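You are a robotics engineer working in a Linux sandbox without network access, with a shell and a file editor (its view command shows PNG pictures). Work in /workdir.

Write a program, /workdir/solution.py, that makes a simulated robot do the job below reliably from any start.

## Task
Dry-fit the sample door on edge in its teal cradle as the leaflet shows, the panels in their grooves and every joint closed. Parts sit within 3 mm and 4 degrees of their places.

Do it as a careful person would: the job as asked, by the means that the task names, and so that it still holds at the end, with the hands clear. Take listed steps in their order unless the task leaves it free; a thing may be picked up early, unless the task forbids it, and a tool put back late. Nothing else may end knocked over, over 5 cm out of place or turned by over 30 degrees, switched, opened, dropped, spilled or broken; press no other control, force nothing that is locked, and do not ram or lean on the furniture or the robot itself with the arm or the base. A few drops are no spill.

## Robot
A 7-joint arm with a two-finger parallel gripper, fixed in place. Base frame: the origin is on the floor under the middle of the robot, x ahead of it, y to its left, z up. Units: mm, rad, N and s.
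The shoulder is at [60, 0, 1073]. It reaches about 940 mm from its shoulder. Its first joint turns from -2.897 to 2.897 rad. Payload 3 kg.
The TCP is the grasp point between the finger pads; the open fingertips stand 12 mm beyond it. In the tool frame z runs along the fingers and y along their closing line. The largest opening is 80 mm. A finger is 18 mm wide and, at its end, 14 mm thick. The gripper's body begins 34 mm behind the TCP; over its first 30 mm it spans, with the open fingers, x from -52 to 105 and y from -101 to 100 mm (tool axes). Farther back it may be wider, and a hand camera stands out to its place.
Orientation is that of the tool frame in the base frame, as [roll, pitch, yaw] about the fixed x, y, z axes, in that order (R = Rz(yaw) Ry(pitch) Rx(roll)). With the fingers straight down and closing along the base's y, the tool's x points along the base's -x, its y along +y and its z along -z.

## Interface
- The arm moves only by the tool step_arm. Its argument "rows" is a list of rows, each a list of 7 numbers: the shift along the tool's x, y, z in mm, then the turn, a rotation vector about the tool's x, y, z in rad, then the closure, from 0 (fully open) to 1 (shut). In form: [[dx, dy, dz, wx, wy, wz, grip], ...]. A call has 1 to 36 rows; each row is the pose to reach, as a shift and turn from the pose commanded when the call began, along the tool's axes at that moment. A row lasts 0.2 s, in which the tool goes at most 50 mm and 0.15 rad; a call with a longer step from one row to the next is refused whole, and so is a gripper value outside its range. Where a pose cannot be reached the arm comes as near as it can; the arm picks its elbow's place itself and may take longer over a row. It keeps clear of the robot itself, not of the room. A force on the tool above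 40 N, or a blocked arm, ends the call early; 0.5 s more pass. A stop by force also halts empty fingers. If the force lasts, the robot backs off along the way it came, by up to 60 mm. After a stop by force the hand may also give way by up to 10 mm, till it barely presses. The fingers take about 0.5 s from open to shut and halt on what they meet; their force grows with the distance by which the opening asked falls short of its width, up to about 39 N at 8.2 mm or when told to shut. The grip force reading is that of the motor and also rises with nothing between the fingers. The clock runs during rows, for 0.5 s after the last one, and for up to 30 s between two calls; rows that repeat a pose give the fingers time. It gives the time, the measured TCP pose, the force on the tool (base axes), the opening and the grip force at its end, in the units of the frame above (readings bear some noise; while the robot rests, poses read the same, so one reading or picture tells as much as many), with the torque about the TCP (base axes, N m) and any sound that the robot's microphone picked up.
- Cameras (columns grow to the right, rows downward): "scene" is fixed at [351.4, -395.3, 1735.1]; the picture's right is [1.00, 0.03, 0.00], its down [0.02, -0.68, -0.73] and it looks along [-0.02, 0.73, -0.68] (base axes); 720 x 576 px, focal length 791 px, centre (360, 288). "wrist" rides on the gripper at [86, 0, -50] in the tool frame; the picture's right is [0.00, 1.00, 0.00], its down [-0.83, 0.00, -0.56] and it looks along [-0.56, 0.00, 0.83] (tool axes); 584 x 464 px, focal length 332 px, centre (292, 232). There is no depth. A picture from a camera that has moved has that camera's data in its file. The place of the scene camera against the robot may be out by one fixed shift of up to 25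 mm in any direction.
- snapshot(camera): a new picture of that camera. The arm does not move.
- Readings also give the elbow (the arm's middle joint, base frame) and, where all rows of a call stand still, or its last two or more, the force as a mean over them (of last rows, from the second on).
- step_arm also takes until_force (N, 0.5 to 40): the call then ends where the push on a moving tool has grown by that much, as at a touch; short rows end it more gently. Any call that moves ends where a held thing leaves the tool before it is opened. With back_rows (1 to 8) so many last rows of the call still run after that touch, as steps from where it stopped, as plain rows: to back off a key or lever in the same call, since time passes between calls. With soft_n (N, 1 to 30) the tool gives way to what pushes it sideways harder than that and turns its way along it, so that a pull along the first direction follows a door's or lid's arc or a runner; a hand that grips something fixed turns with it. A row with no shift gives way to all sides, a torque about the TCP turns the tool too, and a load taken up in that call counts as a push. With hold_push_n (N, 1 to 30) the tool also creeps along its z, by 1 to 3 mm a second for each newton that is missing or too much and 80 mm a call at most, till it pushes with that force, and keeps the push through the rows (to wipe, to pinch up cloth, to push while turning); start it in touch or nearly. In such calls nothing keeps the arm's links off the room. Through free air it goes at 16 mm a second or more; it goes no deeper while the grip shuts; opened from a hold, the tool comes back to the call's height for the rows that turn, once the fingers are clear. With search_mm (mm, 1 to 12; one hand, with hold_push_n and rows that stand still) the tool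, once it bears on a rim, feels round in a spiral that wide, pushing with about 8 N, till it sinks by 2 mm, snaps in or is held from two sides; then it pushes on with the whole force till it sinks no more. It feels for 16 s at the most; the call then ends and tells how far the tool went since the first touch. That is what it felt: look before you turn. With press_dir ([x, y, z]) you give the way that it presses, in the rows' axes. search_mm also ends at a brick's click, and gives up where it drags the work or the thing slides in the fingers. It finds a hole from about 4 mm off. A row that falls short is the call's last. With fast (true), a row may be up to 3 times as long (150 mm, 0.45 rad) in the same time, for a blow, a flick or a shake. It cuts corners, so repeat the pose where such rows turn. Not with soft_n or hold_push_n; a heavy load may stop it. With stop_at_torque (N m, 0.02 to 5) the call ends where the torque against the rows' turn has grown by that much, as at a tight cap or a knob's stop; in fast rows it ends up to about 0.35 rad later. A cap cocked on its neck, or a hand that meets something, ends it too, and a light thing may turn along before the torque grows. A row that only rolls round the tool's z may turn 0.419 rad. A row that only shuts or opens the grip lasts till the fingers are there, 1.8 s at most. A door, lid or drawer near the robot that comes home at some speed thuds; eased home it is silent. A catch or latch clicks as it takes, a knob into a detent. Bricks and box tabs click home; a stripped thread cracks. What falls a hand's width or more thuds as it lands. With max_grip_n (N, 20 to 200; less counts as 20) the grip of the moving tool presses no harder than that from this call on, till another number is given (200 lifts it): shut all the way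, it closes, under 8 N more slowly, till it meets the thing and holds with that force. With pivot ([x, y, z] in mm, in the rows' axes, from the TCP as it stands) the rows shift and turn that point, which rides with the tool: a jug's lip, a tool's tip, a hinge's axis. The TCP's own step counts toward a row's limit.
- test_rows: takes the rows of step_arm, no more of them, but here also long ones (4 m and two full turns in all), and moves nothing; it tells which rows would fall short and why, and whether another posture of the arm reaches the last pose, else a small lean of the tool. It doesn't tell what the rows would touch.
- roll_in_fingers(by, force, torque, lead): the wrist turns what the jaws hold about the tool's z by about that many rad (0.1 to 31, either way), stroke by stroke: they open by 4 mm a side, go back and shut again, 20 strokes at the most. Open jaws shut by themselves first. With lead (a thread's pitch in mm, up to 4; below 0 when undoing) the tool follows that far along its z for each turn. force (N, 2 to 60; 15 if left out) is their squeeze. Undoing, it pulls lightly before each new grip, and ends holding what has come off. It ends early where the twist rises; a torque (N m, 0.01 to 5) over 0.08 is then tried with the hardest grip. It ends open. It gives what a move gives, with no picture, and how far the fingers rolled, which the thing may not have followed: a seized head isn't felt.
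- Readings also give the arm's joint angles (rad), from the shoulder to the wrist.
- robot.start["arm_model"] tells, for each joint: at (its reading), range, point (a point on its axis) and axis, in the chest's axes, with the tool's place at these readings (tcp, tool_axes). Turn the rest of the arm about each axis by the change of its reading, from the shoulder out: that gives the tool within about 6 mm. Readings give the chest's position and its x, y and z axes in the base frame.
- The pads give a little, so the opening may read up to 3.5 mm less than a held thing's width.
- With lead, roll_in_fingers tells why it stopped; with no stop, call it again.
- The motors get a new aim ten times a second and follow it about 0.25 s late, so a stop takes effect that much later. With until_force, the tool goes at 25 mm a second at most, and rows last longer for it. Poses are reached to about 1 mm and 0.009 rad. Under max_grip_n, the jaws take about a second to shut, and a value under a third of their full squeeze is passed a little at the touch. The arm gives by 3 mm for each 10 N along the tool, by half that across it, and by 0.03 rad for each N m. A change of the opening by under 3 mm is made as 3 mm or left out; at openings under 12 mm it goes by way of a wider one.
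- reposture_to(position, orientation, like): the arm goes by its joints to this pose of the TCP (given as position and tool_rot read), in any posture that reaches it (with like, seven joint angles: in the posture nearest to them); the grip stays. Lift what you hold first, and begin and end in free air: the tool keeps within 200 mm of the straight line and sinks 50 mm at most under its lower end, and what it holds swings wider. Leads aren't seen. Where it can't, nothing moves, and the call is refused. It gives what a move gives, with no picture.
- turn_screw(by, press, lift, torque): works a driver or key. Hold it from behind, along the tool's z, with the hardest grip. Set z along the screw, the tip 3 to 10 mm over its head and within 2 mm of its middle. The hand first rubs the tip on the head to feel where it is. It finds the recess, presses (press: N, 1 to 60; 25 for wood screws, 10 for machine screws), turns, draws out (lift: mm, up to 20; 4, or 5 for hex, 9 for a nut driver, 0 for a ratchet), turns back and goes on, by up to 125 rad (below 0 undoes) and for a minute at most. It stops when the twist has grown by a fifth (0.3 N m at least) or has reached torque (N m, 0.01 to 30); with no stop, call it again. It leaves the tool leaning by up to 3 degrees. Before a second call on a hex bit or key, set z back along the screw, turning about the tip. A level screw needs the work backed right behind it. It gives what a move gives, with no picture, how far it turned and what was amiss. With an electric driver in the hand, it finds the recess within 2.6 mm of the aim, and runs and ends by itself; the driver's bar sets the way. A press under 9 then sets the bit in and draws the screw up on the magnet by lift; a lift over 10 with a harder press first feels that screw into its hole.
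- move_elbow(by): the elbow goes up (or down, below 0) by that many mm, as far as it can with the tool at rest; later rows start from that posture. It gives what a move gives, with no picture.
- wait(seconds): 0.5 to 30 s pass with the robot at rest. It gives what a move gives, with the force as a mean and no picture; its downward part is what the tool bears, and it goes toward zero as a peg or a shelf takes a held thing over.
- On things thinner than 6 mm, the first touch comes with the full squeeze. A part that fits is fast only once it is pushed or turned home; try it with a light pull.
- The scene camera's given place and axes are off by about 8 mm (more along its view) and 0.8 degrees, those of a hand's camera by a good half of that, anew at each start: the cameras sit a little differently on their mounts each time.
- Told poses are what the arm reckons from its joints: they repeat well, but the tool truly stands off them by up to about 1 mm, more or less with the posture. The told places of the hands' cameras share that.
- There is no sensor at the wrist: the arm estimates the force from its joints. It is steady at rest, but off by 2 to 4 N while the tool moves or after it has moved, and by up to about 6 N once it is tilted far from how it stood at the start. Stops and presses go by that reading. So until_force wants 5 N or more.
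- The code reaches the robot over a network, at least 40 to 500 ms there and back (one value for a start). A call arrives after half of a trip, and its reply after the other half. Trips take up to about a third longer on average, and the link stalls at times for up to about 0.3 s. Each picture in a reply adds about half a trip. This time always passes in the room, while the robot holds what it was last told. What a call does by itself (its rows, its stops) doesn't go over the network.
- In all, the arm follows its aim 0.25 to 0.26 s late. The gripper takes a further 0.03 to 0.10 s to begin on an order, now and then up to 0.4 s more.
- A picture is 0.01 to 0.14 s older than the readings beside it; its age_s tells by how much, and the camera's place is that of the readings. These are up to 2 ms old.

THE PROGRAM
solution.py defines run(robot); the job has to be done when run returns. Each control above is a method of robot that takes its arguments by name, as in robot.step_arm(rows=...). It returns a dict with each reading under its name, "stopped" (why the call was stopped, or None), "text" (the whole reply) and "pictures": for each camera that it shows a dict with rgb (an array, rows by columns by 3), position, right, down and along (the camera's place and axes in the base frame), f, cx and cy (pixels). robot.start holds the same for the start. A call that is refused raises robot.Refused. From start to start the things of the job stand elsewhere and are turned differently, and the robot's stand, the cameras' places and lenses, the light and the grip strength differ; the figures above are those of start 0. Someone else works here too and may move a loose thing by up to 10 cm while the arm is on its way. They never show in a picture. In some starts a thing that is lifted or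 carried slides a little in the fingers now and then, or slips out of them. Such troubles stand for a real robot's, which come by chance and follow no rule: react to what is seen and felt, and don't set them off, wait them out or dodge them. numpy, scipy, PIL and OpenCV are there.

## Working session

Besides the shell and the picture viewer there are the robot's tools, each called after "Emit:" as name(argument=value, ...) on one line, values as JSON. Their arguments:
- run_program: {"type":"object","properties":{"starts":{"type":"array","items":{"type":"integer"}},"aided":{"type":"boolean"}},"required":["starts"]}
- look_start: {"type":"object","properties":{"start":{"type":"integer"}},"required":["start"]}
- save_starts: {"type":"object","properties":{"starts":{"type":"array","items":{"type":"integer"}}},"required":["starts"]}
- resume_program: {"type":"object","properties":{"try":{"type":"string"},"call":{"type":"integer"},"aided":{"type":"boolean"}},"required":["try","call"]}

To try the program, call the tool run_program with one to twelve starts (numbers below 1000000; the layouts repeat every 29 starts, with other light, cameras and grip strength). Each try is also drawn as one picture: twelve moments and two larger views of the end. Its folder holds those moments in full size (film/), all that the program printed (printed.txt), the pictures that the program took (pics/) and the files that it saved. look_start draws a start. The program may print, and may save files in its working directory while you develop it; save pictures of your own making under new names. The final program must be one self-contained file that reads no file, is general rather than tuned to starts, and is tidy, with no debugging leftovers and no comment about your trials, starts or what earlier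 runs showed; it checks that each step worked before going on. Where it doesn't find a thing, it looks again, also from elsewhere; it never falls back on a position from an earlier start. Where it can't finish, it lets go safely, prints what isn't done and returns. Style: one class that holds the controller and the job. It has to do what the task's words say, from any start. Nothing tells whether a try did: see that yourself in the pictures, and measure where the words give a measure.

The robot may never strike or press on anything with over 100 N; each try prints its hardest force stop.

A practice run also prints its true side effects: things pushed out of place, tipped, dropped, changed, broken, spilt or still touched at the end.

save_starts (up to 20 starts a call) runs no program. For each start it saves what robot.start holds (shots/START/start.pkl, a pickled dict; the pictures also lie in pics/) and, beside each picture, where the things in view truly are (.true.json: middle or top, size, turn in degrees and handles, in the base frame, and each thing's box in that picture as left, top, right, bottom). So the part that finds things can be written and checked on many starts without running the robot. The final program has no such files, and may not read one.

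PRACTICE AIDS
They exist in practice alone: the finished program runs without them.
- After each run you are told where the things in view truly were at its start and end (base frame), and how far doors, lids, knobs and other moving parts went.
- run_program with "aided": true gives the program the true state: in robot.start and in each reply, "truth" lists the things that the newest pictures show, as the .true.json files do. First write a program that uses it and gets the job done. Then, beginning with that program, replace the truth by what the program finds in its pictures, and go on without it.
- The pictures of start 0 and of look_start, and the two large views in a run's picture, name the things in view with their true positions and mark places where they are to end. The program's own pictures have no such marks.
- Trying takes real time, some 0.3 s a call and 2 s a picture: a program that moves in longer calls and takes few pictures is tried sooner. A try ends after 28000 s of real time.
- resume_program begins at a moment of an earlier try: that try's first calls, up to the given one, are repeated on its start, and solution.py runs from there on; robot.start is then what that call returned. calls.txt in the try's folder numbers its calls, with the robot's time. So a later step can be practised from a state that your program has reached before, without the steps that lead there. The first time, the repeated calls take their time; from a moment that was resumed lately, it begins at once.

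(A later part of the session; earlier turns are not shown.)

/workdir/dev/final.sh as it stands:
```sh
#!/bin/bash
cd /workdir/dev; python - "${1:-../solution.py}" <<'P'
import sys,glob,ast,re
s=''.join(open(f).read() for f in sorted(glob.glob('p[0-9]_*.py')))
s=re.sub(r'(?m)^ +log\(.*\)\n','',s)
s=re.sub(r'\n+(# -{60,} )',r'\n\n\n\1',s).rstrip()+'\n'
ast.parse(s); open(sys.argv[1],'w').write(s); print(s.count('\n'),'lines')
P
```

```bash
cd /workdir/dev && sed -n 346,870p /tmp/clean.py
```

```text
def make_view(picture, frame, tool=None, gap=80.0, mount=np.eye(4)):
    """A picture with its camera, in the given frame; with the tool's pose, the fingers count as hiding things."""
    told = shift(*picture["position"])
    axes = np.array([picture["right"], picture["down"], picture["along"]]).T
    told[:3, :3] = Rotation.from_matrix(axes).as_matrix()
    told = inv(frame) @ told
    return SimpleNamespace(
        image=cv2.GaussianBlur(picture["rgb"].astype(np.float32), (0, 0), 0.6), focal=picture["f"],
        centre=np.array([picture["cx"], picture["cy"]]) - 0.5, told=told, error=np.eye(4), mount=mount,
        camera=told @ mount, tool=tool, fingers=None if tool is None else finger_shape(gap), tints=None)


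def true_tool(view):
    return view.told @ view.error @ inv(view.told) @ view.tool


def project(view, points):
    local = apply(inv(view.camera), points)
    return local[..., :2] / np.maximum(local[..., 2:], 1.0) * view.focal + view.centre


def in_frame(view, pixels, border=3):
    return ((pixels > border) & (pixels < 2 * view.centre - border)).all(-1)


def sample(image, pixels):
    return cv2.remap(image, pixels.astype(np.float32), None, cv2.INTER_LINEAR, borderMode=cv2.BORDER_REPLICATE)


def hidden(view, points, bodies):
    """Which of the points lie behind a body or a finger."""
    covered = np.zeros(len(points), bool)
    solids = [(SHAPES[b.kind], b.pose, 0.2) for b in bodies]
    if view.fingers:
        solids.append((view.fingers, true_tool(view), -1.5))
    for shape, pose, shrink in solids:
        eye = apply(inv(pose), view.camera[:3, 3])
        rays = (points - view.camera[:3, 3]) @ pose[:3, :3]
        for planes in shape.hulls:
            slope = planes[:, :3] @ rays.T + 1e-9
            crossing = -(planes[:, :3] @ eye + planes[:, 3] + shrink)[:, None] / slope
            enter = np.where(slope < 0, crossing, 0).max(0)
            covered |= np.maximum(enter, 0) < np.where(slope > 0, crossing, 1).min(0).clip(None, 1)
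    return covered


def find_edges(view, thing, bodies, reach):
    """For each visible edge point of a body, the offset in pixels to the likeliest edge in the picture."""
    shape = SHAPES[thing.kind]
    points = apply(thing.pose, shape.points)
    pixels = project(view, points)
    keep = np.flatnonzero(in_frame(view, pixels, reach + 2))
    if thing.kind != "pads":
        keep = keep[~hidden(view, points[keep], bodies)]
    if len(keep) < 5:
        return None
    points, pixels, numbers = points[keep], pixels[keep], shape.numbers[keep]
    along = project(view, points + shape.directions[keep] @ thing.pose[:3, :3].T) - pixels
    normals = along[:, ::-1] * [1, -1] / (np.linalg.norm(along, axis=1, keepdims=True) + 1e-9)
    steps = np.arange(-reach - 1.5, reach + 1.51, 0.5)
    colours = sample(view.image, pixels[:, None] + steps[:, None] * normals[:, None])
    slopes = (colours[:, 2:] - colours[:, :-2]) / (colours[:, 2:] + colours[:, :-2] + 80).mean(2, keepdims=True)
    same = (numbers[1:] == numbers[:-1])[:, None, None]
    pooled = slopes.copy()
    pooled[1:] += np.where(same, slopes[:-1], slopes[1:])
    pooled[:-1] += np.where(same, slopes[1:], slopes[:-1])
    contrast = np.linalg.norm(pooled - 0.5 * pooled.mean(2, keepdims=True), axis=2)
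    left, middle, right = contrast[:, :-2], contrast[:, 1:-1], contrast[:, 2:]
    offsets = steps[2:-2] + 0.25 * (left - right) / np.minimum(left - 2 * middle + right, -1e-9)
    strength = np.where((middle > left) & (middle >= right), middle ** 2 / (middle ** 2 + 0.05 ** 2), 0)
    best = (strength * np.exp(-0.5 * (steps[2:-2] / (0.8 * reach + 0.5)) ** 2)).argmax(1)
    rows = np.arange(len(best))
    return SimpleNamespace(points=points, normals=normals, offsets=np.clip(offsets[rows, best], -reach - 1, reach + 1),
                           strength=strength[rows, best], scale=np.linalg.norm(along, axis=1))


def fit(views, things, others, reaches, settle=False, mounting=False):
    """Moves the things until their edges lie on those of the pictures.

    Each thing carries `sigma`, how far it may shift (mm) and turn (degrees) along its own axes.
    With `settle` each view's `error` (of the told arm pose) is fitted too, with `mounting` their common `mount`.
    """
    sigma = np.array([t.sigma for t in things] + [ARM_SIGMA if settle else FIXED] * len(views)
                     + [MOUNT_SIGMA if mounting else FIXED], float)
    sigma[:, 3:] = np.radians(sigma[:, 3:])
    prior = 1 / sigma.ravel() ** 2
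    anchors = [inv(t.pose) for t in things]
    for reach in reaches:
        rows, matches = [], []
        for k, view in enumerate(views):
            for i, thing in enumerate(things + ([body("pads", true_tool(view))] if mounting else [])):
                found = find_edges(view, thing, things + others, reach)
                if found is None:
                    continue
                local = apply(inv(view.camera), found.points)
                pull = np.c_[found.normals, -(found.normals * local[:, :2]).sum(1) / local[:, 2]]
                pull *= view.focal / local[:, 2:]
                jac = np.zeros((len(pull), len(sigma), 6))
                jac[:, -1] = -np.c_[pull, np.cross(local, pull)]
                if i < len(things):
                    pull = pull @ view.camera[:3, :3].T @ thing.pose[:3, :3]
                    jac[:, i] = np.c_[pull, np.cross(apply(inv(thing.pose), found.points), pull)]
                    jac[:, len(things) + k] = jac[:, -1]
                rows.append(jac.reshape(len(pull), -1))
                matches.append((found.offsets, found.strength))
        if not rows:
            return
        jac, (offsets, strength) = np.concatenate(rows), np.hstack(matches)
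        drift = np.concatenate([to_twist(a @ t.pose) for a, t in zip(anchors, things)]
                               + [to_twist(v.error) * settle for v in views] + [to_twist(views[0].mount) * mounting])
        step = np.zeros(len(prior))
        for scale in np.array([0.6, 0.4, 0.3, 0.25]) * reach:
            weights = 0.1 * strength / (1 + ((offsets - jac @ step) / scale) ** 2) / min(scale, 0.6) ** 2
            step = np.linalg.solve(jac.T * weights @ jac + np.diag(prior), jac.T @ (weights * offsets) - prior * drift)
        changes = [from_twist(twist) for twist in step.reshape(-1, 6)]
        for thing, change in zip(things, changes):
            thing.pose = thing.pose @ change
        for view, change in zip(views, changes[len(things):]):
            if settle or mounting:
                view.error, view.mount = view.error @ change, view.mount @ changes[-1]
                view.camera = view.told @ view.error @ view.mount


def edge_support(views, thing, others, slack=1.0):
    """The share of a body's visible edges that the pictures confirm, the near ones counting more; and their points."""
    found = list(filter(None, (find_edges(view, thing, [thing] + others, 2.5 * slack) for view in views)))
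    if not found:
        return 0.0, 0
    hits = np.concatenate([f.strength * np.exp(-0.5 * (f.offsets / slack) ** 2) for f in found])
    return np.average(hits, weights=np.concatenate([f.scale ** 2 + 1e-6 for f in found])), len(hits)


def plan_view(view, image, plane, xs, ys):
    """The image as seen square on to a plane, and where it is valid."""
    pixels = project(view, apply(plane, np.stack(np.broadcast_arrays(xs, ys[:, None], 0.0), -1)))
    return sample(image, pixels), in_frame(view, pixels)


def find_cradle(view, shoulder, height):
    """Score and rough kit pose of the teal bar that best matches the cradle's base."""
    red, green, blue = np.log(view.image + 8).transpose(2, 0, 1)
    tint = (green + blue) / 2 - red
    tint -= np.clip(np.percentile(tint, 75), -0.1, 0.1)
    teal = np.clip((tint - 0.12) / 0.15, 0, 1) * np.clip((0.25 - np.abs(green - blue)) / 0.1, 0, 1)
    xs, ys = np.arange(-700, 701, 5.0), np.arange(250, 951, 5.0)
    best = (-1.0, None)
    for angle in range(-180, 0, 3):
        plane = shift(shoulder[0], shoulder[1], height) @ turn(z=angle)
        seen, valid = plan_view(view, teal.astype(np.float32), plane @ shift(z=CRADLE_FLOOR), xs, ys)
        inner, outer = (cv2.boxFilter(seen * valid, -1, size, normalize=False) for size in ((73, 17), (93, 37)))
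        score = inner / (73 * 17) - 1.5 * (outer - inner) / (93 * 37 - 73 * 17)
        row, column = np.unravel_index(score.argmax(), score.shape)
        if score[row, column] > best[0]:
            best = (score[row, column], plane @ shift(xs[column], ys[row]))
    return best


def mount_from_pads(views):
    """A first guess of the hand camera's mounting error, from where the open fingers' pads show."""
    grey = np.log(np.mean([view.image.mean(2) for view in views], 0) + 20)
    points = SHAPES["pads"].points[::2]
    inward = np.sign(points[:, 1:2]) * [0, 44.5, 0] + [5, 0, -3] - points
    inward *= 1.3 / np.linalg.norm(inward, axis=1, keepdims=True)
    shifts = np.array(list(product(np.arange(-18, 18.1), np.arange(-18, 18.1), np.arange(-24, 24.1, 2))))
    view = views[0]
    levels = []
    for side in (points - inward, points + inward):
        local = apply(inv(view.told) @ view.tool, side)[:, None] - shifts
        pixels = local[..., :2] / local[..., 2:] * view.focal + view.centre
        levels.append(np.hstack([sample(grey, part) for part in np.array_split(pixels, 2, 1)]))
    return shift(*shifts[np.tanh(2 * (levels[0] - levels[1])).mean(0).argmax()])


# ---------------------------------------------------------------- finding parts

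RANDOM = np.random.default_rng(0)
SURE = 0.72             # a fit with this support needs no rivals


def tints(view):
    """Per pixel how much it looks like wood and like a pale tenon, judged against the grey board."""
    if view.tints is None:
        shades = np.log(view.image + 4)
        spots = np.array(list(product(range(-430, 431, 10), range(-150, 151, 10), [0])))
        spots = spots[in_frame(view, project(view, spots))]
        spots = spots[~hidden(view, spots, [KIT])]
        if len(spots) > 20:
            colours = sample(shades, project(view, spots)[None])[0]
            warmth = colours[:, 0] - colours[:, 2]
            shades = shades - np.median(colours[warmth <= np.percentile(warmth, 40)], 0)
        red, green, blue = shades.transpose(2, 0, 1)
        wood = np.clip((red - blue - 0.12) / 0.15, 0, 1) * np.clip((red - green - 0.03) / 0.08, 0, 1)
        view.tints = np.dstack([wood, 2 * green - red - blue]).astype(np.float32)
    return view.tints


def silhouette(view, solids):
    """1 where the picture shows one of these shapes, each given with its pose and a margin in pixels."""
    mask = np.zeros(view.image.shape[:2], np.float32)
    for shape, pose, margin in solids:
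        for corners in shape.corners:
            outline = cv2.convexHull(project(view, apply(pose, corners)).astype(np.int32))
            cv2.polylines(cv2.fillConvexPoly(mask, outline, 1), [outline], True, 1, margin)
    return mask


def plan_maps(views, known, height, xs, ys):
    """Edge direction (two layers) and woodiness at one height, averaged over the views; known parts are left out."""
    total, count = np.zeros((len(ys), len(xs), 3), np.float32), np.full((len(ys), len(xs), 1), 0.3, np.float32)
    for view in views:
        covered = silhouette(view, [(view.fingers, true_tool(view), 15)] + [(SHAPES[b.kind], b.pose, 1) for b in known])
        layers = np.dstack([np.log(view.image + 30), tints(view)[..., 0], 1 - covered])
        seen, valid = plan_view(view, layers, shift(z=height), xs, ys)
        colour = seen[..., :3] - 0.5 * seen[..., :3].mean(2, keepdims=True)
        gx, gy = (cv2.Sobel(colour, -1, *order) / 4 for order in ((1, 0), (0, 1)))
        energy = (gx * gx + gy * gy).sum(2) + 0.04 ** 2
        weight = (valid * seen[..., 4])[..., None]
        total += weight * np.dstack([(gy * gy - gx * gx).sum(2) / energy, -2 * (gx * gy).sum(2) / energy, seen[..., 3]])
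        count += weight
    return cv2.GaussianBlur(total / count, (0, 0), 0.8)


def find_rectangles(views, known, length, width, height, most):
    """Poses (x along the length) of the best wooden rectangles of that size that face up at that height."""
    pixel = 2.0
    xs, ys = np.arange(-600, 541, pixel), np.arange(-280, 301, pixel)
    maps = plan_maps(views, known, height, xs, ys)
    best, angles = np.full(maps.shape[:2], -1.0), np.zeros(maps.shape[:2])
    side = int(np.hypot(length, width) / pixel / 2) + 3
    u, v = np.meshgrid(*[np.arange(-side, side + 1) * pixel] * 2)
    for angle in np.radians(np.arange(0, 180, 450 / length)):
        along, across = np.abs(u * np.cos(angle) + v * np.sin(angle)), np.abs(v * np.cos(angle) - u * np.sin(angle))
        sides = np.maximum(0, 2 - np.abs(across - width / 2)) * (along < length / 2)
        ends = np.maximum(0, 2 - np.abs(along - length / 2)) * (across < width / 2)
        inside = (along < length / 2 - 3) & (across < width / 2 - 3)
        edges = maps[..., 0] * np.cos(2 * angle) + maps[..., 1] * np.sin(2 * angle)
        score = (cv2.filter2D(edges, -1, 0.7 * sides / sides.sum() - 0.3 * ends / ends.sum())
                 + cv2.filter2D(maps[..., 2], -1, inside / inside.sum()) - 1)
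        angles[score > best] = np.degrees(angle)
        best = np.maximum(best, score)
    peaks = np.argwhere((best == cv2.dilate(best, np.ones((9, 9)))) & (best > 0.03))
    peaks = peaks[np.argsort(-best[tuple(peaks.T)])[:most]]
    return [shift(xs[column], ys[row], height) @ turn(z=angles[row, column]) for row, column in peaks]


def stray_wood(view, known):
    """Per pixel 1 for wood on the board that no known body accounts for, -1 where no part is, 0 where in doubt."""
    board, cradle, holders = (silhouette(view, [(SHAPES[kind], np.eye(4), 3)]) for kind in ("board", "cradle", "slots"))
    covered = silhouette(view, [(view.fingers, true_tool(view), 15)] + [(SHAPES[b.kind], b.pose, 3) for b in known])
    wood = tints(view)[..., 0]
    signs = wood * np.maximum(cv2.erode(board, np.ones((13, 13))), cradle) - (1 - wood) * (1 - cradle)
    return cv2.GaussianBlur(signs * (1 - covered) * (1 - holders), (0, 0), 1.5)


def stray_poses(views, kind, known, groups=16, size=200):
    """Rough poses in which a part would cover the stray wood in all views; each group of random guesses breeds one."""
    half = HALF_SIZES[family(kind)]
    cells = half * list(product(*[np.linspace(-1, 1, 2 * n + 1)[1::2] for n in np.ceil(np.sqrt(half / 2)).astype(int)]))
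    maps = [stray_wood(view, known) for view in views]

    def cover(points):
        for view, signs in zip(views, maps):
            pixels = project(view, points)
            yield sample(signs, pixels) * in_frame(view, pixels)

    places = RANDOM.uniform([-460, -180, 0], [460, 180, 130], (300, 300, 3))
    places = RANDOM.permutation(places.reshape(-1, 3)[np.argsort(sum(cover(places)), None)[-groups * size:]])
    axes = Rotation.random(len(places), RANDOM).as_matrix()
    for spread in np.geomspace(25, 1.5, 20):
        noise = RANDOM.normal(size=(len(places), 6)) * spread * RANDOM.random((len(places), 1))
        places = places + noise[:, :3] / 2
        axes = axes @ Rotation.from_rotvec(noise[:, 3:] / np.sqrt(half @ half - half ** 2)).as_matrix()
        merit = -2 * places[:, 2] - 40 * np.maximum(0, np.abs(axes[:, 2]) @ half - places[:, 2] - 4)
        for view, covered in zip(views, cover(places[:, None] + cells @ axes.transpose(0, 2, 1))):
            rays = view.camera[:3, 3] - places
            area = np.abs((rays[:, None] @ axes)[:, 0]) @ (half.prod() / half) / np.linalg.norm(rays, axis=1)
            merit += area * covered.mean(1)
        best = np.argsort(-merit.reshape(groups, size))[:, :size // 10] + size * np.arange(groups)[:, None]
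        places, axes = places[np.tile(best, 10).ravel()], axes[np.tile(best, 10).ravel()]
    return [np.r_[np.c_[rot, place], [[0, 0, 0, 1]]] for rot, place in zip(axes[::size], places[::size])]


def best_fit(views, kind, guesses, others, sigma, reaches=(6, 4, 3, 2, 1.5)):
    """The best supported of the fits from several first guesses, as a body with its `support`."""
    things = [body(kind, guess, sigma) for guess in guesses]
    for thing in things:
        fit(views, [thing], others, reaches)
        share, thing.count = edge_support(views, thing, others)
        thing.support = share * min(1.0, thing.count / (25 * len(views)))
    return max(things, key=lambda thing: thing.support)


def likeliest(views, kind, guesses, others, slack, most):
    """The few guesses that the pictures support best as they are."""
    shares = [edge_support(views, body(kind, guess), others, slack)[0] for guess in guesses]
    return [guesses[i] for i in np.argsort(shares)[::-1][:most]]


def fit_in_hand(view, part, grasp, others):
    """Fits a held part. Unless the grasp is firm it settles a little, and may have slid or drooped between the pads."""
    if grasp.firm:
        return best_fit([view], part.kind, [part.pose], others, [0.4, 0.7, 0.4, 0.5, 1, 0.5], (5, 3, 2, 1.5))
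    closing, overhang = np.abs(grasp.settled[:3, 1]).round(), inv(grasp.settled)[0, 3]
    sigma, reaches = np.r_[3 - 2.3 * closing, 0.7 + 3.3 * closing], (14, 10, 7, 5, 3, 2, 1.5)
    short, long = np.eye(3)[np.argsort(HALF_SIZES[family(part.kind)] * (1 - closing))[1:]]
    slides = [shift(*a * short + b * long) for a, b in product(range(-16, 17, 4), range(-24, 25, 8))]

    def search(swings, shifts):
        guesses = [part.pose @ grasp.settled @ turn(y=swing) @ inv(grasp.settled) @ slide
                   for swing, slide in product(swings, shifts)]
        return best_fit([view], part.kind, likeliest([view], part.kind, guesses, [], 4, 8), others, sigma, reaches)

    def better(rival, lead, least=0.0):
        return rival if rival.support > max(found.support + lead, least) else found

    found = search([0], [np.eye(4)])
    found = better(search([-5, 5], [np.eye(4)]), 0.05)
    if found.support < 0.55:
        found = better(search([0], slides), 0.2)
    if found.support < SURE and abs(overhang) > 10:
        found = better(search(-np.sign(overhang) * np.array([10, 18, 26, 34]), slides), 0.05, SURE)
    return found


def field_gap(pose, others):
    """The gap between other bodies and that part of a panel which no groove takes in."""
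    return gap_between([body("panel field", pose)], others)


def fit_in_door(view, part, others, sure):
    """Fits a part of the door; unless it sits home with a support of `sure`, it may be caught half way or lean."""
    near = (4, 3, 2, 1.5)
    play, guesses = 2, [part.pose @ shift(x) for x in (0, -5, 5)]
    if part.kind == "panel":
        rails = [other for other in others if "rail" in other.kind]
        guesses = [guess for guess in guesses if field_gap(guess, rails) > -2] or guesses
    if part.kind == "bottom stile":
        play, guesses = 0.2, [shift(-part.pose[0, 3]) @ part.pose]
    if part.kind == "top stile":
        along = [shift(x - part.pose[0, 3]) @ part.pose for x in np.arange(-147, 148, 1.5)]
        guesses = likeliest([view], "stile ends", along, others, 1, 4)
    seated = best_fit([view], part.kind, guesses, others, [play, 0.5, 0.2, 0.2, 0.1, 0.3], near)
    if seated.count < 20:
        seated.pose, seated.support = part.pose, woodiness(view, part)
        return seated
    if seated.support > sure:
        return seated
    caught = [seated.pose @ shift(z=z) @ turn(y=tilt)
              for z, tilt in ((9, 0), (4.5, 1.7), (4.5, -1.7), (9, 3.2), (9, -3.2))]
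    leaning = [shift(z=STILE_TOP) @ turn(x=lean) @ shift(z=-STILE_TOP) @ part.pose
               for lean in (-8, -6, -3.5, 3.5, 6, 8)]
    astray = best_fit([view], part.kind, caught + leaning, others, [play, 1, 3, 1.5, 1.5, 0.5], near)
    return astray if astray.support > seated.support + 0.18 else seated


def shade(view, thing, others, xs, ys, zs):
    """Mean log colour over a grid of points on a body, or None where most of them can't be seen."""
    points = apply(thing.pose, list(product(xs, ys, zs)))
    pixels = project(view, points)
    seen = in_frame(view, pixels) & ~hidden(view, points, [thing] + others)
    return np.log(sample(view.image, pixels[seen][None])[0] + 10).mean(0) if seen.mean() > 0.5 else None


def woodiness(view, panel):
    """How much of a panel's face shows as wood."""
    points = apply(panel.pose, list(product(range(-30, 31, 10), [0], range(-40, 41, 10))))
    return sample(tints(view)[..., 0], project(view, points)[None]).mean()


def groove_signs(views, rail, others):
    """For both sides of a rail, how much its tenons' corners differ from their middles: a groove cuts them away."""
    signs = {-1: [], 1: []}
    for view, side, end in product(views, (-1, 1), (-1, 1)):
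        eye = apply(inv(rail.pose), view.camera[:3, 3])
        if abs(eye[1]) > 0.5 * np.linalg.norm(eye):
            corner, middle = (shade(view, rail, others, side * np.array(xs), [2.9 * np.sign(eye[1])],
                                    end * np.array([58, 59.5, 61])) for xs in ((16, 18, 20), (3, 6, 9)))
            if corner is not None and middle is not None:
                signs[side].append(np.linalg.norm(corner - middle - 0.7 * (corner - middle).mean()))
    return [np.median(signs[side]) if signs[side] else 0.1 for side in (-1, 1)]


def name_rails(views, rails, known):
    """Tells the mid rail from the end rails and turns each end rail's frame towards its groove."""
    signs = [groove_signs(views, rail, known + [r for r in rails if r is not rail]) for rail in rails]
    both = [min(pair) for pair in signs]
    mid_known = any(b.kind == "mid rail" for b in known)
    ends_known = sum(b.kind == "end rail" for b in known)
    for rail, (left, right), sign in zip(rails, signs, both):
        is_mid = not mid_known and sign == max(both) and (sign > 0.12 or len(rails) + ends_known == 3)
        rail.kind = "mid rail" if is_mid else "end rail"
        if left > right:
            rail.pose = rail.pose @ turn(z=180)


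def rename_rail(view, rail, others):
    """Corrects a rail's kind and facing where a close picture of its tenons leaves no doubt."""
    left, right = groove_signs([view], rail, others)
    if min(left, right) > 0.2:
        rail.kind = "mid rail"
    elif min(left, right) < 0.06 and max(left, right) > 0.12:
        rail.kind, rail.pose = "end rail", rail.pose @ turn(z=180 * (left > right))


def name_stiles(views, stiles, known):
    """Turns each stile's groove, which shows as a dark line, the right way; the bottom stile's points up."""
    for stile in stiles:
        others, darkness = known + [other for other in stiles if other is not stile], []
        for z in (22.6, -22.6):
            pairs = [[shade(view, stile, others, range(-140, 141, 20), ys, [z]) for ys in ((-7, 7), (-1, 1))]
                     for view in views]
            steps = [np.abs(lips - groove).mean() for lips, groove in pairs if lips is not None and groove is not None]
            darkness.append(np.mean(steps) if steps else 0.1)
        if darkness[0] > darkness[1]:
            stile.pose = stile.pose @ turn(x=180)
    if stiles and not any(b.kind == "bottom stile" for b in known):
        stile = min(stiles, key=lambda stile: stile.pose[2, 2])
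        if stile.pose[2, 2] < -0.5 or sum("stile" in b.kind for b in known + stiles) == 2:
            stile.kind, stile.pose = "bottom stile", stile.pose @ turn(x=180)


def find_leaflet(views, others):
    guesses = [shift(x, y, -11) @ turn(z=yaw) for x, y, yaw in product(range(-48, 49, 16), (164, 182), (-2, 3))]
    return best_fit(views, "leaflet", guesses, others, [10, 8, 0.1, 0.05, 0.05, 3])


def has_space(thing, others):
    """Whether a part could lie like this; as grooves aren't cut out of the boxes, some overlap is allowed."""
    if thing.kind == "panel" and field_gap(thing.pose, [other for other in others if other is not KIT]) < -3:
        return False
    overlaps = [6 if other is KIT else 4 if other.kind == thing.kind == "panel" else 12 for other in others]
    return all(gap_between([thing], [other]) > -overlap for other, overlap in zip(others, overlaps))


def find_parts(views, known, last_seen, least, anywhere=False):
    """The parts that the views show with at least this support, besides the known ones; they have yet to be named."""
    found, doubtful, wide = [], [], (12, 9, 6, 4, 3, 2, 1.5)

    def wanted(kind):
        return sum(family(b.kind) == family(kind) for b in known + found) < PARTS[family(kind)]

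    def accept(thing):
        if wanted(thing.kind) and has_space(thing, [KIT] + known + found):
            found.append(thing)

    def collect(kind, candidates, sigma, reaches=(6, 4, 3, 2, 1.5)):
        for guesses in takewhile(lambda _: wanted(kind), candidates() if wanted(kind) else []):
            thing = best_fit(views, kind, guesses, [KIT] + known + found, sigma, reaches)
            (accept if thing.support > SURE else doubtful.append)(thing)

    def stiles_on_edge():
        tops = find_rectangles(views, known, 320, 19, 45, 4) + find_rectangles(views, known, 320, 19, 33, 3)
        return [[top @ shift(0, dy, dz - 22.5) for dy in (0, -6, 6) for dz in (0, -12, 10)] for top in tops]

    def stiles_lying():
        poses = [(0, 0), (6, 15), (6, -15)]
        return [[top @ shift(z=dz - 9.5) @ turn(x=90 * side + roll) for side in (-1, 1) for dz, roll in poses]
                for top in find_rectangles(views, known, 320, 45, 19, 3)]

    def rails_lying():
        poses = [(0, 0, 0), (12, 0, 0), (-6, 0, 0), (0, 10, 0), (0, -10, 0), (-2, 0, 15), (-2, 0, -15)]
        return [[top @ shift(z=dz - 9.5) @ turn(z=90) @ turn(x=90) @ turn(x=pitch, z=roll) for dz, pitch, roll in poses]
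                for top in find_rectangles(views, known, 110, 45, 19, 8)]

    def in_slots(slots, height):
        return lambda: [[shift(x + dx, y, height) for dx in (0, -8, 8, -24, 24)] for x, y in slots]

    def in_groove(kind, height, span):
        places = [shift(x, 0, height) for x in range(-span, span + 1, 4)]
        free = [place for place in places if kind != "panel" or has_space(body(kind, place), known + found)]
        return [likeliest(views, kind, free, known + found, 2, 3)] if free else []

    def astray(kind, axis, *changes):
        """The outline says little about a part's turn around this axis, so the best rough fit is tried all round it."""
        poses = stray_poses(views, kind, known + found)
        guesses = [pose @ change for pose in poses for change in (np.eye(4), *changes)]
        rough = best_fit(views, kind, guesses, [KIT] + known + found, [10] * 6, wide).pose
        return [[rough @ turn(*np.eye(3)[axis] * angle) for angle in range(0, 360, 18)]]

    for part in last_seen:
        kind = {"stile": "top stile"}.get(family(part.kind), family(part.kind))
        collect(kind, lambda: [[part.pose @ turn(x=180 * (part.kind == "bottom stile"))]], [6, 6, 6, 4, 4, 4])
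    collect("panel", in_slots(PANEL_STANDS, 64.5), [6, 1, 1, 2, 1, 1])
    collect("top stile", stiles_on_edge, [8, 6, 6, 4, 2, 2])
    collect("top stile", stiles_lying, [8, 6, 6, 8, 2, 2])
    collect("rail", rails_lying, [8, 8, 8, 6, 6, 8])
    collect("rail", in_slots(RAIL_HOLDERS, HOLDER_HEIGHT + 55), [6, 1, 1, 2, 2, 2])
    for kind, height, span in [("top stile", STILE_TOP - 22.5, 0), ("top stile", MIDDLE + 77.5, 140),
                               *[("rail", MIDDLE, 136)] * 3, *[("panel", MIDDLE, 104)] * 2]:
        collect(kind, lambda: in_groove(kind, height, span), [3, 2, 1, 3, 1, 1])
    if anywhere:
        for kind, *turns in [("top stile", 0, shift(20), shift(-20)), ("panel", 1, turn(y=90)),
                             ("rail", 2, turn(z=90))]:
            collect(kind, lambda: astray(kind, *turns), [10] * 6, wide)
    for thing in sorted(doubtful, key=lambda thing: -thing.support):
        if thing.support > (least if (np.abs(thing.pose[:2, 3]) < [440, 170]).all() else max(least, 0.55)):
            accept(thing)
    return found


def refine(views, found, known):
    """Fits the parts again, knowing what hides them; a stile's place along its length shows only at its ends."""
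    for part in found:
        others, guesses = [KIT] + known + [other for other in found if other is not part], [part.pose]
        if "stile" in part.kind:
            along = [part.pose @ shift(x) for x in np.arange(-30, 31, 1.5)]
            guesses = likeliest(views, "stile ends", along, others, 1, 1)
        part.pose = best_fit(views, part.kind, guesses, others, [3] * 6, (3, 2, 1.5)).pose


def name_parts(views, found, known):
    for name, kind in ((name_stiles, "top stile"), (name_rails, "rail")):
        name(views, [b for b in found if b.kind == kind], [KIT] + known + [b for b in found if b.kind != kind])
    for part in found:
        top_up(part)


# ---------------------------------------------------------------- grasps

HAND = hand_boxes()
HOVER = 70.0            # from how far off a part is measured before it is gripped
FINGERTIP = 11.5        # how far the fingers reach beyond the TCP
```

```bash
cd /workdir/dev && ./final.sh && cd .. && grep -nE "log\(|open\(|pickle|truth|TODO|debug" solution.py; python - <<'P'
import ast,re,builtins
s=open('/workdir/solution.py').read(); t=ast.parse(s)
names=[n.name for n in ast.walk(t) if isinstance(n,(ast.FunctionDef,ast.ClassDef))]
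names+=[x.id for n in t.body if isinstance(n,ast.Assign) for x in n.targets if isinstance(x,ast.Name)]
names+=[(a.asname or a.name) for n in t.body if isinstance(n,(ast.Import,ast.ImportFrom)) for a in n.names]
print('unused:',[n for n in names if len(re.findall(r'\b'+n+r'\b',s))<2])
P
md5sum solution.py; cp solution.py dev/final_a.py
```

```text
1767 lines
487:    red, green, blue = np.log(view.image + 8).transpose(2, 0, 1)
506:    grey = np.log(np.mean([view.image.mean(2) for view in views], 0) + 20)
529:        shades = np.log(view.image + 4)
558:        layers = np.dstack([np.log(view.image + 30), tints(view)[..., 0], 1 - covered])
707:    return np.log(sample(view.image, pixels[seen][None])[0] + 10).mean(0) if seen.mean() > 0.5 else None
unused: ['run', '__init__']
bcfd820d437bf97ccb796e3a383ab525  solution.py
```

Emit:
run_program(starts=[220,221,222,223,224,225,226,227,228,229,230,231])

```text
start 220: the program ran to its end; ended at 470 s after 263 calls; force stops 0; side effects: none; picture: runs/032_start220/film.png
truly, at the start (base frame, mm): door stile middle [315.0, 473.0, 754.0], turned 127.0 degrees; door stile middle [552.0, 608.0, 754.0], turned -45.0 degrees; end rail middle [69.0, 730.0, 741.0], turned -79.0 degrees; mid rail middle [147.0, 626.0, 741.0], turned -6.0 degrees; end rail middle [236.0, 782.0, 741.0], turned -171.0 degrees; door panel middle [651.0, 269.0, 796.0], turned -45.0 degrees; door panel middle [728.0, 346.0, 796.0], turned -45.0 degrees; door cradle middle [474.0, 530.0, 777.0], turned -45.0 degrees; sample door kit board middle [474.0, 530.0, 743.0], turned -45.0 degrees
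truly, at the end (base frame, mm): door stile middle [473.0, 531.0, 764.0], turned 135.0 degrees; door stile middle [474.0, 530.0, 919.0], turned -45.0 degrees; end rail middle [376.0, 628.0, 842.0], turned -45.0 degrees; mid rail middle [474.0, 531.0, 842.0], turned -45.0 degrees; end rail middle [571.0, 433.0, 842.0], turned 136.0 degrees; door panel middle [522.0, 482.0, 841.0], turned -45.0 degrees; door panel middle [425.0, 579.0, 841.0], turned -45.0 degrees; door cradle middle [474.0, 530.0, 777.0], turned -45.0 degrees; sample door kit board middle [474.0, 530.0, 743.0], turned -45.0 degrees
The door is dry-fitted.

start 221: the program ran to its end; ended at 528 s after 269 calls; force stops 0; side effects: none; picture: runs/032_start221/film.png
truly, at the start (base frame, mm): door stile middle [482.0, -43.0, 754.0], turned 75.0 degrees; door stile middle [720.0, 140.0, 754.0], turned -90.0 degrees; end rail middle [704.0, 353.0, 741.0], turned 151.0 degrees; mid rail middle [662.0, 489.0, 741.0], turned -90.0 degrees; end rail middle [460.0, 475.0, 741.0], turned 149.0 degrees; door panel middle [550.0, -170.0, 796.0], turned -90.0 degrees; door panel middle [660.0, -170.0, 796.0], turned -90.0 degrees
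truly, at the end (base frame, mm): door stile middle [610.0, 140.0, 764.0], turned 90.0 degrees; door stile middle [610.0, 141.0, 919.0], turned -90.0 degrees; end rail middle [610.0, 2.0, 842.0], turned 89.0 degrees; mid rail middle [610.0, 141.0, 842.0], turned -90.0 degrees; end rail middle [610.0, 278.0, 842.0], turned -90.0 degrees; door panel middle [610.0, 72.0, 841.0], turned -90.0 degrees; door panel middle [610.0, 210.0, 841.0], turned -90.0 degrees; door cradle middle [610.0, 140.0, 777.0], turned -90.0 degrees; sample door kit board middle [610.0, 140.0, 743.0], turned -90.0 degrees
Mishap: the mid rail slipped out of the fingers.
The door is dry-fitted.

start 222: the program ran to its end; ended at 554 s after 308 calls; force stops 0; side effects: none; picture: runs/032_start222/film.png
truly, at the start (base frame, mm): door stile middle [562.0, 119.0, 754.0], turned 95.0 degrees; door stile middle [820.0, 90.0, 754.0], turned -90.0 degrees; end rail middle [837.0, 390.0, 743.0], turned -57.0 degrees; mid rail middle [574.0, 479.0, 741.0], turned -128.0 degrees; end rail middle [643.0, 482.0, 756.0], turned 174.0 degrees; door panel middle [650.0, -220.0, 796.0], turned -90.0 degrees; door panel middle [760.0, -220.0, 796.0], turned -90.0 degrees; door cradle middle [710.0, 90.0, 777.0], turned -90.0 degrees; sample door kit board middle [710.0, 90.0, 743.0], turned -90.0 degrees
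truly, at the end (base frame, mm): door stile middle [710.0, 90.0, 764.0], turned 90.0 degrees; door stile middle [710.0, 90.0, 919.0], turned -90.0 degrees; end rail middle [710.0, 228.0, 842.0], turned -90.0 degrees; mid rail middle [710.0, 90.0, 842.0], turned 90.0 degrees; end rail middle [710.0, -48.0, 842.0], turned 90.0 degrees; door panel middle [710.0, 22.0, 841.0], turned -90.0 degrees; door panel middle [710.0, 160.0, 841.0], turned -90.0 degrees; door cradle middle [710.0, 90.0, 777.0], turned -90.0 degrees; sample door kit board middle [710.0, 90.0, 743.0], turned -90.0 degrees
Mishap: the arm did not get where it was sent.
The door is dry-fitted.

start 223: the program ran to its end; ended at 490 s after 255 calls; force stops 0; side effects: none; picture: runs/032_start223/film.png
truly, at the start (base frame, mm): door stile middle [501.0, 305.0, 754.0], turned -30.0 degrees; door stile middle [481.0, 679.0, 754.0], turned -45.0 degrees; end rail middle [11.0, 781.0, 741.0], turned 167.0 degrees; mid rail middle [56.0, 749.0, 741.0], turned 170.0 degrees; end rail middle [129.0, 668.0, 741.0], turned -113.0 degrees; door panel middle [580.0, 339.0, 796.0], turned -45.0 degrees; door panel middle [658.0, 417.0, 796.0], turned -45.0 degrees; door cradle middle [403.0, 601.0, 777.0], turned -45.0 degrees; sample door kit board middle [403.0, 601.0, 743.0], turned -45.0 degrees
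truly, at the end (base frame, mm): door stile middle [404.0, 601.0, 764.0], turned -45.0 degrees; door stile middle [403.0, 602.0, 919.0], turned -45.0 degrees; end rail middle [501.0, 504.0, 842.0], turned 135.0 degrees; mid rail middle [404.0, 601.0, 842.0], turned -45.0 degrees; end rail middle [306.0, 699.0, 842.0], turned -45.0 degrees; door panel middle [451.0, 553.0, 841.0], turned -45.0 degrees; door panel middle [354.0, 651.0, 841.0], turned -45.0 degrees; door cradle middle [403.0, 601.0, 777.0], turned -45.0 degrees; sample door kit board middle [403.0, 601.0, 743.0], turned -45.0 degrees
The door is dry-fitted.

start 224: the program ran to its end; ended at 486 s after 254 calls; force stops 0; side effects: none; picture: runs/032_start224/film.png
truly, at the start (base frame, mm): door stile middle [323.0, 282.0, 742.0], turned -47.0 degrees; door stile middle [445.0, 573.0, 754.0], turned -45.0 degrees; end rail middle [165.0, 789.0, 741.0], turned -80.0 degrees; mid rail middle [-28.0, 687.0, 741.0], turned -19.0 degrees; end rail middle [284.0, 783.0, 741.0], turned 128.0 degrees; door panel middle [544.0, 233.0, 796.0], turned -45.0 degrees; door panel middle [622.0, 311.0, 796.0], turned -45.0 degrees; door cradle middle [368.0, 495.0, 777.0], turned -45.0 degrees; sample door kit board middle [368.0, 495.0, 743.0], turned -45.0 degrees; sample door leaflet middle [600.0, 653.0, 853.0], turned -43.0 degrees
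truly, at the end (base frame, mm): door stile middle [368.0, 495.0, 764.0], turned -45.0 degrees; door stile middle [368.0, 495.0, 919.0], turned -45.0 degrees; end rail middle [465.0, 398.0, 842.0], turned 135.0 degrees; mid rail middle [368.0, 495.0, 842.0], turned -45.0 degrees; end rail middle [271.0, 593.0, 842.0], turned -45.0 degrees; door panel middle [416.0, 447.0, 841.0], turned -45.0 degrees; door panel middle [319.0, 545.0, 841.0], turned -45.0 degrees; door cradle middle [368.0, 495.0, 777.0], turned -45.0 degrees; sample door kit board middle [368.0, 495.0, 743.0], turned -45.0 degrees
The door is dry-fitted.

start 225: the program ran to its end; ended at 672 s after 310 calls; force stops 0; side effects: none; picture: runs/032_start225/film.png
truly, at the start (base frame, mm): door stile middle [346.0, 375.0, 754.0], turned 126.0 degrees; door stile middle [481.0, 537.0, 754.0], turned -45.0 degrees; end rail middle [301.0, 750.0, 741.0], turned 139.0 degrees; mid rail middle [195.0, 780.0, 741.0], turned -50.0 degrees; end rail middle [110.0, 558.0, 741.0], turned -108.0 degrees; door panel middle [580.0, 198.0, 796.0], turned -45.0 degrees; door panel middle [658.0, 276.0, 796.0], turned -45.0 degrees; door cradle middle [403.0, 460.0, 777.0], turned -45.0 degrees
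truly, at the end (base frame, mm): door stile middle [403.0, 460.0, 764.0], turned 135.0 degrees; door stile middle [403.0, 460.0, 919.0], turned -45.0 degrees; end rail middle [500.0, 362.0, 842.0], turned 135.0 degrees; mid rail middle [403.0, 459.0, 842.0], turned -45.0 degrees; end rail middle [305.0, 557.0, 842.0], turned -45.0 degrees; door panel middle [451.0, 411.0, 841.0], turned -45.0 degrees; door panel middle [354.0, 509.0, 841.0], turned -45.0 degrees; door cradle middle [403.0, 460.0, 777.0], turned -45.0 degrees; sample door kit board middle [403.0, 460.0, 743.0], turned -45.0 degrees
Mishap: the end rail slipped out of the fingers.
Mishap: the mid rail slipped out of the fingers.
The door is dry-fitted.

start 226: the program ran to its end; ended at 539 s after 267 calls; force stops 0; side effects: none; picture: runs/032_start226/film.png
truly, at the start (base frame, mm): door stile middle [320.0, 325.0, 754.0], turned -38.0 degrees; door stile middle [445.0, 502.0, 754.0], turned -45.0 degrees; end rail middle [208.0, 733.0, 741.0], turned 63.0 degrees; mid rail middle [-21.0, 636.0, 741.0], turned -133.0 degrees; end rail middle [85.0, 739.0, 741.0], turned -40.0 degrees; door panel middle [544.0, 163.0, 796.0], turned -45.0 degrees; door panel middle [622.0, 240.0, 796.0], turned -45.0 degrees
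truly, at the end (base frame, mm): door stile middle [367.0, 425.0, 764.0], turned -45.0 degrees; door stile middle [368.0, 424.0, 919.0], turned -45.0 degrees; end rail middle [465.0, 327.0, 842.0], turned 135.0 degrees; mid rail middle [368.0, 424.0, 842.0], turned -45.0 degrees; end rail middle [270.0, 522.0, 842.0], turned -45.0 degrees; door panel middle [417.0, 375.0, 841.0], turned -45.0 degrees; door panel middle [318.0, 474.0, 841.0], turned -45.0 degrees; door cradle middle [368.0, 424.0, 777.0], turned -45.0 degrees; sample door kit board middle [368.0, 424.0, 743.0], turned -45.0 degrees
The door is dry-fitted.

start 227: the program ran to its end; ended at 631 s after 333 calls; force stops 0; side effects: none; picture: runs/032_start227/film.png
truly, at the start (base frame, mm): door stile middle [547.0, -320.0, 754.0], turned 45.0 degrees; door stile middle [714.0, -446.0, 754.0], turned -135.0 degrees; end rail middle [910.0, -43.0, 741.0], turned -134.0 degrees; mid rail middle [840.0, -100.0, 753.0], turned 174.0 degrees; end rail middle [812.0, -6.0, 741.0], turned 161.0 degrees; door panel middle [375.0, -545.0, 796.0], turned -135.0 degrees; door panel middle [452.0, -622.0, 796.0], turned -135.0 degrees; door cradle middle [636.0, -368.0, 777.0], turned -135.0 degrees; sample door kit board middle [636.0, -368.0, 743.0], turned -135.0 degrees
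truly, at the end (base frame, mm): door stile middle [636.0, -368.0, 764.0], turned 45.0 degrees; door stile middle [636.0, -368.0, 919.0], turned -135.0 degrees; end rail middle [733.0, -270.0, 842.0], turned -135.0 degrees; mid rail middle [637.0, -367.0, 842.0], turned -135.0 degrees; end rail middle [539.0, -465.0, 842.0], turned 44.0 degrees; door panel middle [589.0, -415.0, 841.0], turned -135.0 degrees; door panel middle [685.0, -318.0, 841.0], turned -135.0 degrees; door cradle middle [636.0, -368.0, 777.0], turned -135.0 degrees; sample door kit board middle [636.0, -368.0, 743.0], turned -135.0 degrees
Mishap: the mid rail slipped out of the fingers.
The door is dry-fitted.

start 228: the program ran to its end; ended at 534 s after 264 calls; force stops 0; side effects: none; picture: runs/032_start228/film.png
truly, at the start (base frame, mm): door stile middle [339.0, 361.0, 754.0], turned 128.0 degrees; door stile middle [516.0, 502.0, 754.0], turned -45.0 degrees; end rail middle [157.0, 529.0, 741.0], turned -132.0 degrees; mid rail middle [55.0, 631.0, 741.0], turned 31.0 degrees; end rail middle [345.0, 666.0, 741.0], turned 34.0 degrees; door panel middle [615.0, 163.0, 796.0], turned -45.0 degrees; door panel middle [693.0, 240.0, 796.0], turned -45.0 degrees; door cradle middle [438.0, 424.0, 777.0], turned -45.0 degrees; sample door kit board middle [438.0, 424.0, 743.0], turned -45.0 degrees
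truly, at the end (base frame, mm): door stile middle [438.0, 425.0, 764.0], turned 135.0 degrees; door stile middle [439.0, 424.0, 919.0], turned -45.0 degrees; end rail middle [341.0, 522.0, 842.0], turned -45.0 degrees; mid rail middle [439.0, 424.0, 842.0], turned -45.0 degrees; end rail middle [536.0, 328.0, 842.0], turned 135.0 degrees; door panel middle [487.0, 376.0, 841.0], turned -45.0 degrees; door panel middle [389.0, 474.0, 841.0], turned -45.0 degrees; door cradle middle [438.0, 424.0, 777.0], turned -45.0 degrees; sample door kit board middle [438.0, 424.0, 743.0], turned -45.0 degrees
The door is dry-fitted.

start 229: the program ran to its end; ended at 508 s after 235 calls; force stops 0; side effects: none; picture: runs/032_start229/film.png
truly, at the start (base frame, mm): door stile middle [560.0, 104.0, 754.0], turned 104.0 degrees; door stile middle [820.0, 40.0, 754.0], turned -90.0 degrees; end rail middle [623.0, 198.0, 741.0], turned 171.0 degrees; mid rail middle [553.0, 380.0, 741.0], turned 111.0 degrees; end rail middle [860.0, 303.0, 741.0], turned 118.0 degrees; door panel middle [650.0, -270.0, 796.0], turned -90.0 degrees; door panel middle [760.0, -270.0, 796.0], turned -90.0 degrees
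truly, at the end (base frame, mm): door stile middle [710.0, 40.0, 764.0], turned 90.0 degrees; door stile middle [711.0, 39.0, 919.0], turned -90.0 degrees; end rail middle [710.0, -98.0, 842.0], turned 90.0 degrees; mid rail middle [710.0, 40.0, 842.0], turned -90.0 degrees; end rail middle [710.0, 178.0, 842.0], turned -90.0 degrees; door panel middle [710.0, -28.0, 841.0], turned -90.0 degrees; door panel middle [710.0, 110.0, 841.0], turned -90.0 degrees; door cradle middle [710.0, 40.0, 777.0], turned -90.0 degrees; sample door kit board middle [710.0, 40.0, 743.0], turned -90.0 degrees
The door is dry-fitted.

start 230: the program ran to its end; ended at 660 s after 310 calls; force stops 0; side effects: none; picture: runs/032_start230/film.png
truly, at the start (base frame, mm): door stile middle [292.0, 378.0, 754.0], turned -25.0 degrees; door stile middle [481.0, 537.0, 754.0], turned -45.0 degrees; end rail middle [284.0, 770.0, 741.0], turned 76.0 degrees; mid rail middle [74.0, 629.0, 741.0], turned 41.0 degrees; end rail middle [112.0, 517.0, 740.0], turned 149.0 degrees; door panel middle [580.0, 198.0, 796.0], turned -45.0 degrees; door panel middle [658.0, 276.0, 796.0], turned -45.0 degrees; door cradle middle [403.0, 460.0, 777.0], turned -45.0 degrees; sample door kit board middle [403.0, 460.0, 743.0], turned -45.0 degrees
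truly, at the end (base frame, mm): door stile middle [403.0, 460.0, 764.0], turned -45.0 degrees; door stile middle [403.0, 461.0, 919.0], turned -45.0 degrees; end rail middle [501.0, 362.0, 842.0], turned 135.0 degrees; mid rail middle [403.0, 460.0, 842.0], turned -45.0 degrees; end rail middle [306.0, 558.0, 842.0], turned -45.0 degrees; door panel middle [451.0, 412.0, 841.0], turned -45.0 degrees; door panel middle [354.0, 509.0, 841.0], turned -45.0 degrees; door cradle middle [403.0, 460.0, 777.0], turned -45.0 degrees; sample door kit board middle [403.0, 460.0, 743.0], turned -45.0 degrees
Mishap: the end rail slipped out of the fingers.
Mishap: the end rail slipped out of the fingers.
Mishap: the end rail slipped out of the fingers.
The door is dry-fitted.

start 231: the program ran to its end; ended at 456 s after 241 calls; force stops 0; side effects: none; picture: runs/032_start231/film.png
truly, at the start (base frame, mm): door stile middle [238.0, 410.0, 754.0], turned -58.0 degrees; door stile middle [481.0, 537.0, 754.0], turned -45.0 degrees; end rail middle [309.0, 754.0, 741.0], turned 166.0 degrees; mid rail middle [50.0, 635.0, 741.0], turned -154.0 degrees; end rail middle [174.0, 599.0, 753.0], turned 68.0 degrees; door panel middle [580.0, 198.0, 796.0], turned -45.0 degrees; door panel middle [658.0, 276.0, 796.0], turned -45.0 degrees; door cradle middle [403.0, 460.0, 777.0], turned -45.0 degrees; sample door kit board middle [403.0, 460.0, 743.0], turned -45.0 degrees
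truly, at the end (base frame, mm): door stile middle [403.0, 460.0, 764.0], turned -45.0 degrees; door stile middle [404.0, 460.0, 919.0], turned -45.0 degrees; end rail middle [500.0, 363.0, 842.0], turned 134.0 degrees; mid rail middle [403.0, 460.0, 842.0], turned 136.0 degrees; end rail middle [306.0, 558.0, 842.0], turned -45.0 degrees; door panel middle [452.0, 412.0, 841.0], turned -45.0 degrees; door panel middle [354.0, 509.0, 841.0], turned -45.0 degrees; door cradle middle [403.0, 460.0, 777.0], turned -45.0 degrees; sample door kit board middle [403.0, 460.0, 743.0], turned -45.0 degrees
The door is dry-fitted.
```

```bash
cd /workdir && python - <<'P'
import numpy as np
# true end places from run 032: cradle (x,y,yaw); stiles, rails, panels
R={220:((474,530,-45),[(473,531,764,135),(474,530,919,-45),(376,628,842,-45),(474,531,842,-45),(571,433,842,136),(522,482,841,-45),(425,579,841,-45)]),
221:((610,140,-90),[(610,140,764,90),(610,141,919,-90),(610,2,842,89),(610,141,842,-90),(610,278,842,-90),(610,72,841,-90),(610,210,841,-90)]),
222:((710,90,-90),[(710,90,764,90),(710,90,919,-90),(710,228,842,-90),(710,90,842,90),(710,-48,842,90),(710,22,841,-90),(710,160,841,-90)]),
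223:((403,601,-45),[(404,601,764,-45),(403,602,919,-45),(501,504,842,135),(404,601,842,-45),(306,699,842,-45),(451,553,841,-45),(354,651,841,-45)]),
224:((368,495,-45),[(368,495,764,-45),(368,495,919,-45),(465,398,842,135),(368,495,842,-45),(271,593,842,-45),(416,447,841,-45),(319,545,841,-45)]),
225:((403,460,-45),[(403,460,764,135),(403,460,919,-45),(500,362,842,135),(403,459,842,-45),(305,557,842,-45),(451,411,841,-45),(354,509,841,-45)]),
226:((368,424,-45),[(367,425,764,-45),(368,424,919,-45),(465,327,842,135),(368,424,842,-45),(270,522,842,-45),(417,375,841,-45),(318,474,841,-45)]),
227:((636,-368,-135),[(636,-368,764,45),(636,-368,919,-135),(733,-270,842,-135),(637,-367,842,-135),(539,-465,842,44),(589,-415,841,-135),(685,-318,841,-135)]),
228:((438,424,-45),[(438,425,764,135),(439,424,919,-45),(341,522,842,-45),(439,424,842,-45),(536,328,842,135),(487,376,841,-45),(389,474,841,-45)]),
229:((710,40,-90),[(710,40,764,90),(711,39,919,-90),(710,-98,842,90),(710,40,842,-90),(710,178,842,-90),(710,-28,841,-90),(710,110,841,-90)]),
230:((403,460,-45),[(403,460,764,-45),(403,461,919,-45),(501,362,842,135),(403,460,842,-45),(306,558,842,-45),(451,412,841,-45),(354,509,841,-45)]),
231:((403,460,-45),[(403,460,764,-45),(404,460,919,-45),(500,363,842,134),(403,460,842,136),(306,558,842,-45),(452,412,841,-45),(354,509,841,-45)])}
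for s,((x,y,a),P) in R.items():
    u=np.array([np.cos(np.radians(a)),np.sin(np.radians(a))]); v=np.array([-u[1],u[0]]); out=[]
    for p,n in zip(P,(0,0,137.5,0,137.5,68.75,68.75)):
        d=np.array(p[:2])-(x,y); out.append(np.hypot(abs(d@u)-n,d@v))
    print(s,'worst %.1f mm'%max(out),'worst turn',max(abs((p[3]-a+90)%180-90) for p in P))
P
cat runs/032_start222/printed.txt; grep -niE "short|could not|near" runs/032_start222/calls.txt | cut -c1-300 | head; head -c 600 runs/032_start222/calls.txt
```

```text
220 worst 1.4 mm worst turn 1
221 worst 1.2 mm worst turn 1
222 worst 1.2 mm worst turn 0
223 worst 1.4 mm worst turn 0
224 worst 1.4 mm worst turn 0
225 worst 1.0 mm worst turn 0
226 worst 2.0 mm worst turn 0
227 worst 2.3 mm worst turn 1
228 worst 1.5 mm worst turn 0
229 worst 1.4 mm worst turn 0
230 worst 1.1 mm worst turn 0
231 worst 1.0 mm worst turn 1
Mishap: the arm did not get where it was sent.
The door is dry-fitted.
1 2.6 s reposture_to
2 2.7 s snapshot
3 5.4 s reposture_to
4 5.5 s snapshot
5 9.9 s reposture_to
6 13.2 s reposture_to
7 13.4 s snapshot
8 18.7 s reposture_to
9 22.0 s reposture_to
10 22.1 s snapshot
11 23.8 s reposture_to
12 23.9 s snapshot
13 42.3 s reposture_to
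14 43.1 s step_arm
15 43.2 s snapshot
16 44.5 s step_arm
17 45.6 s step_arm
18 48.0 s step_arm
19 49.2 s step_arm
20 50.8 s step_arm
21 51.9 s step_arm
22 53.0 s reposture_to
23 54.5 s reposture_to
24 55.3 s step_arm
25 55.4 s snapshot
26 57.4 s step_arm
27 57.5 s snapshot
28 58.4 s step_arm
29 64.7 s step_arm
30 65.7 s step_arm
31 6
```

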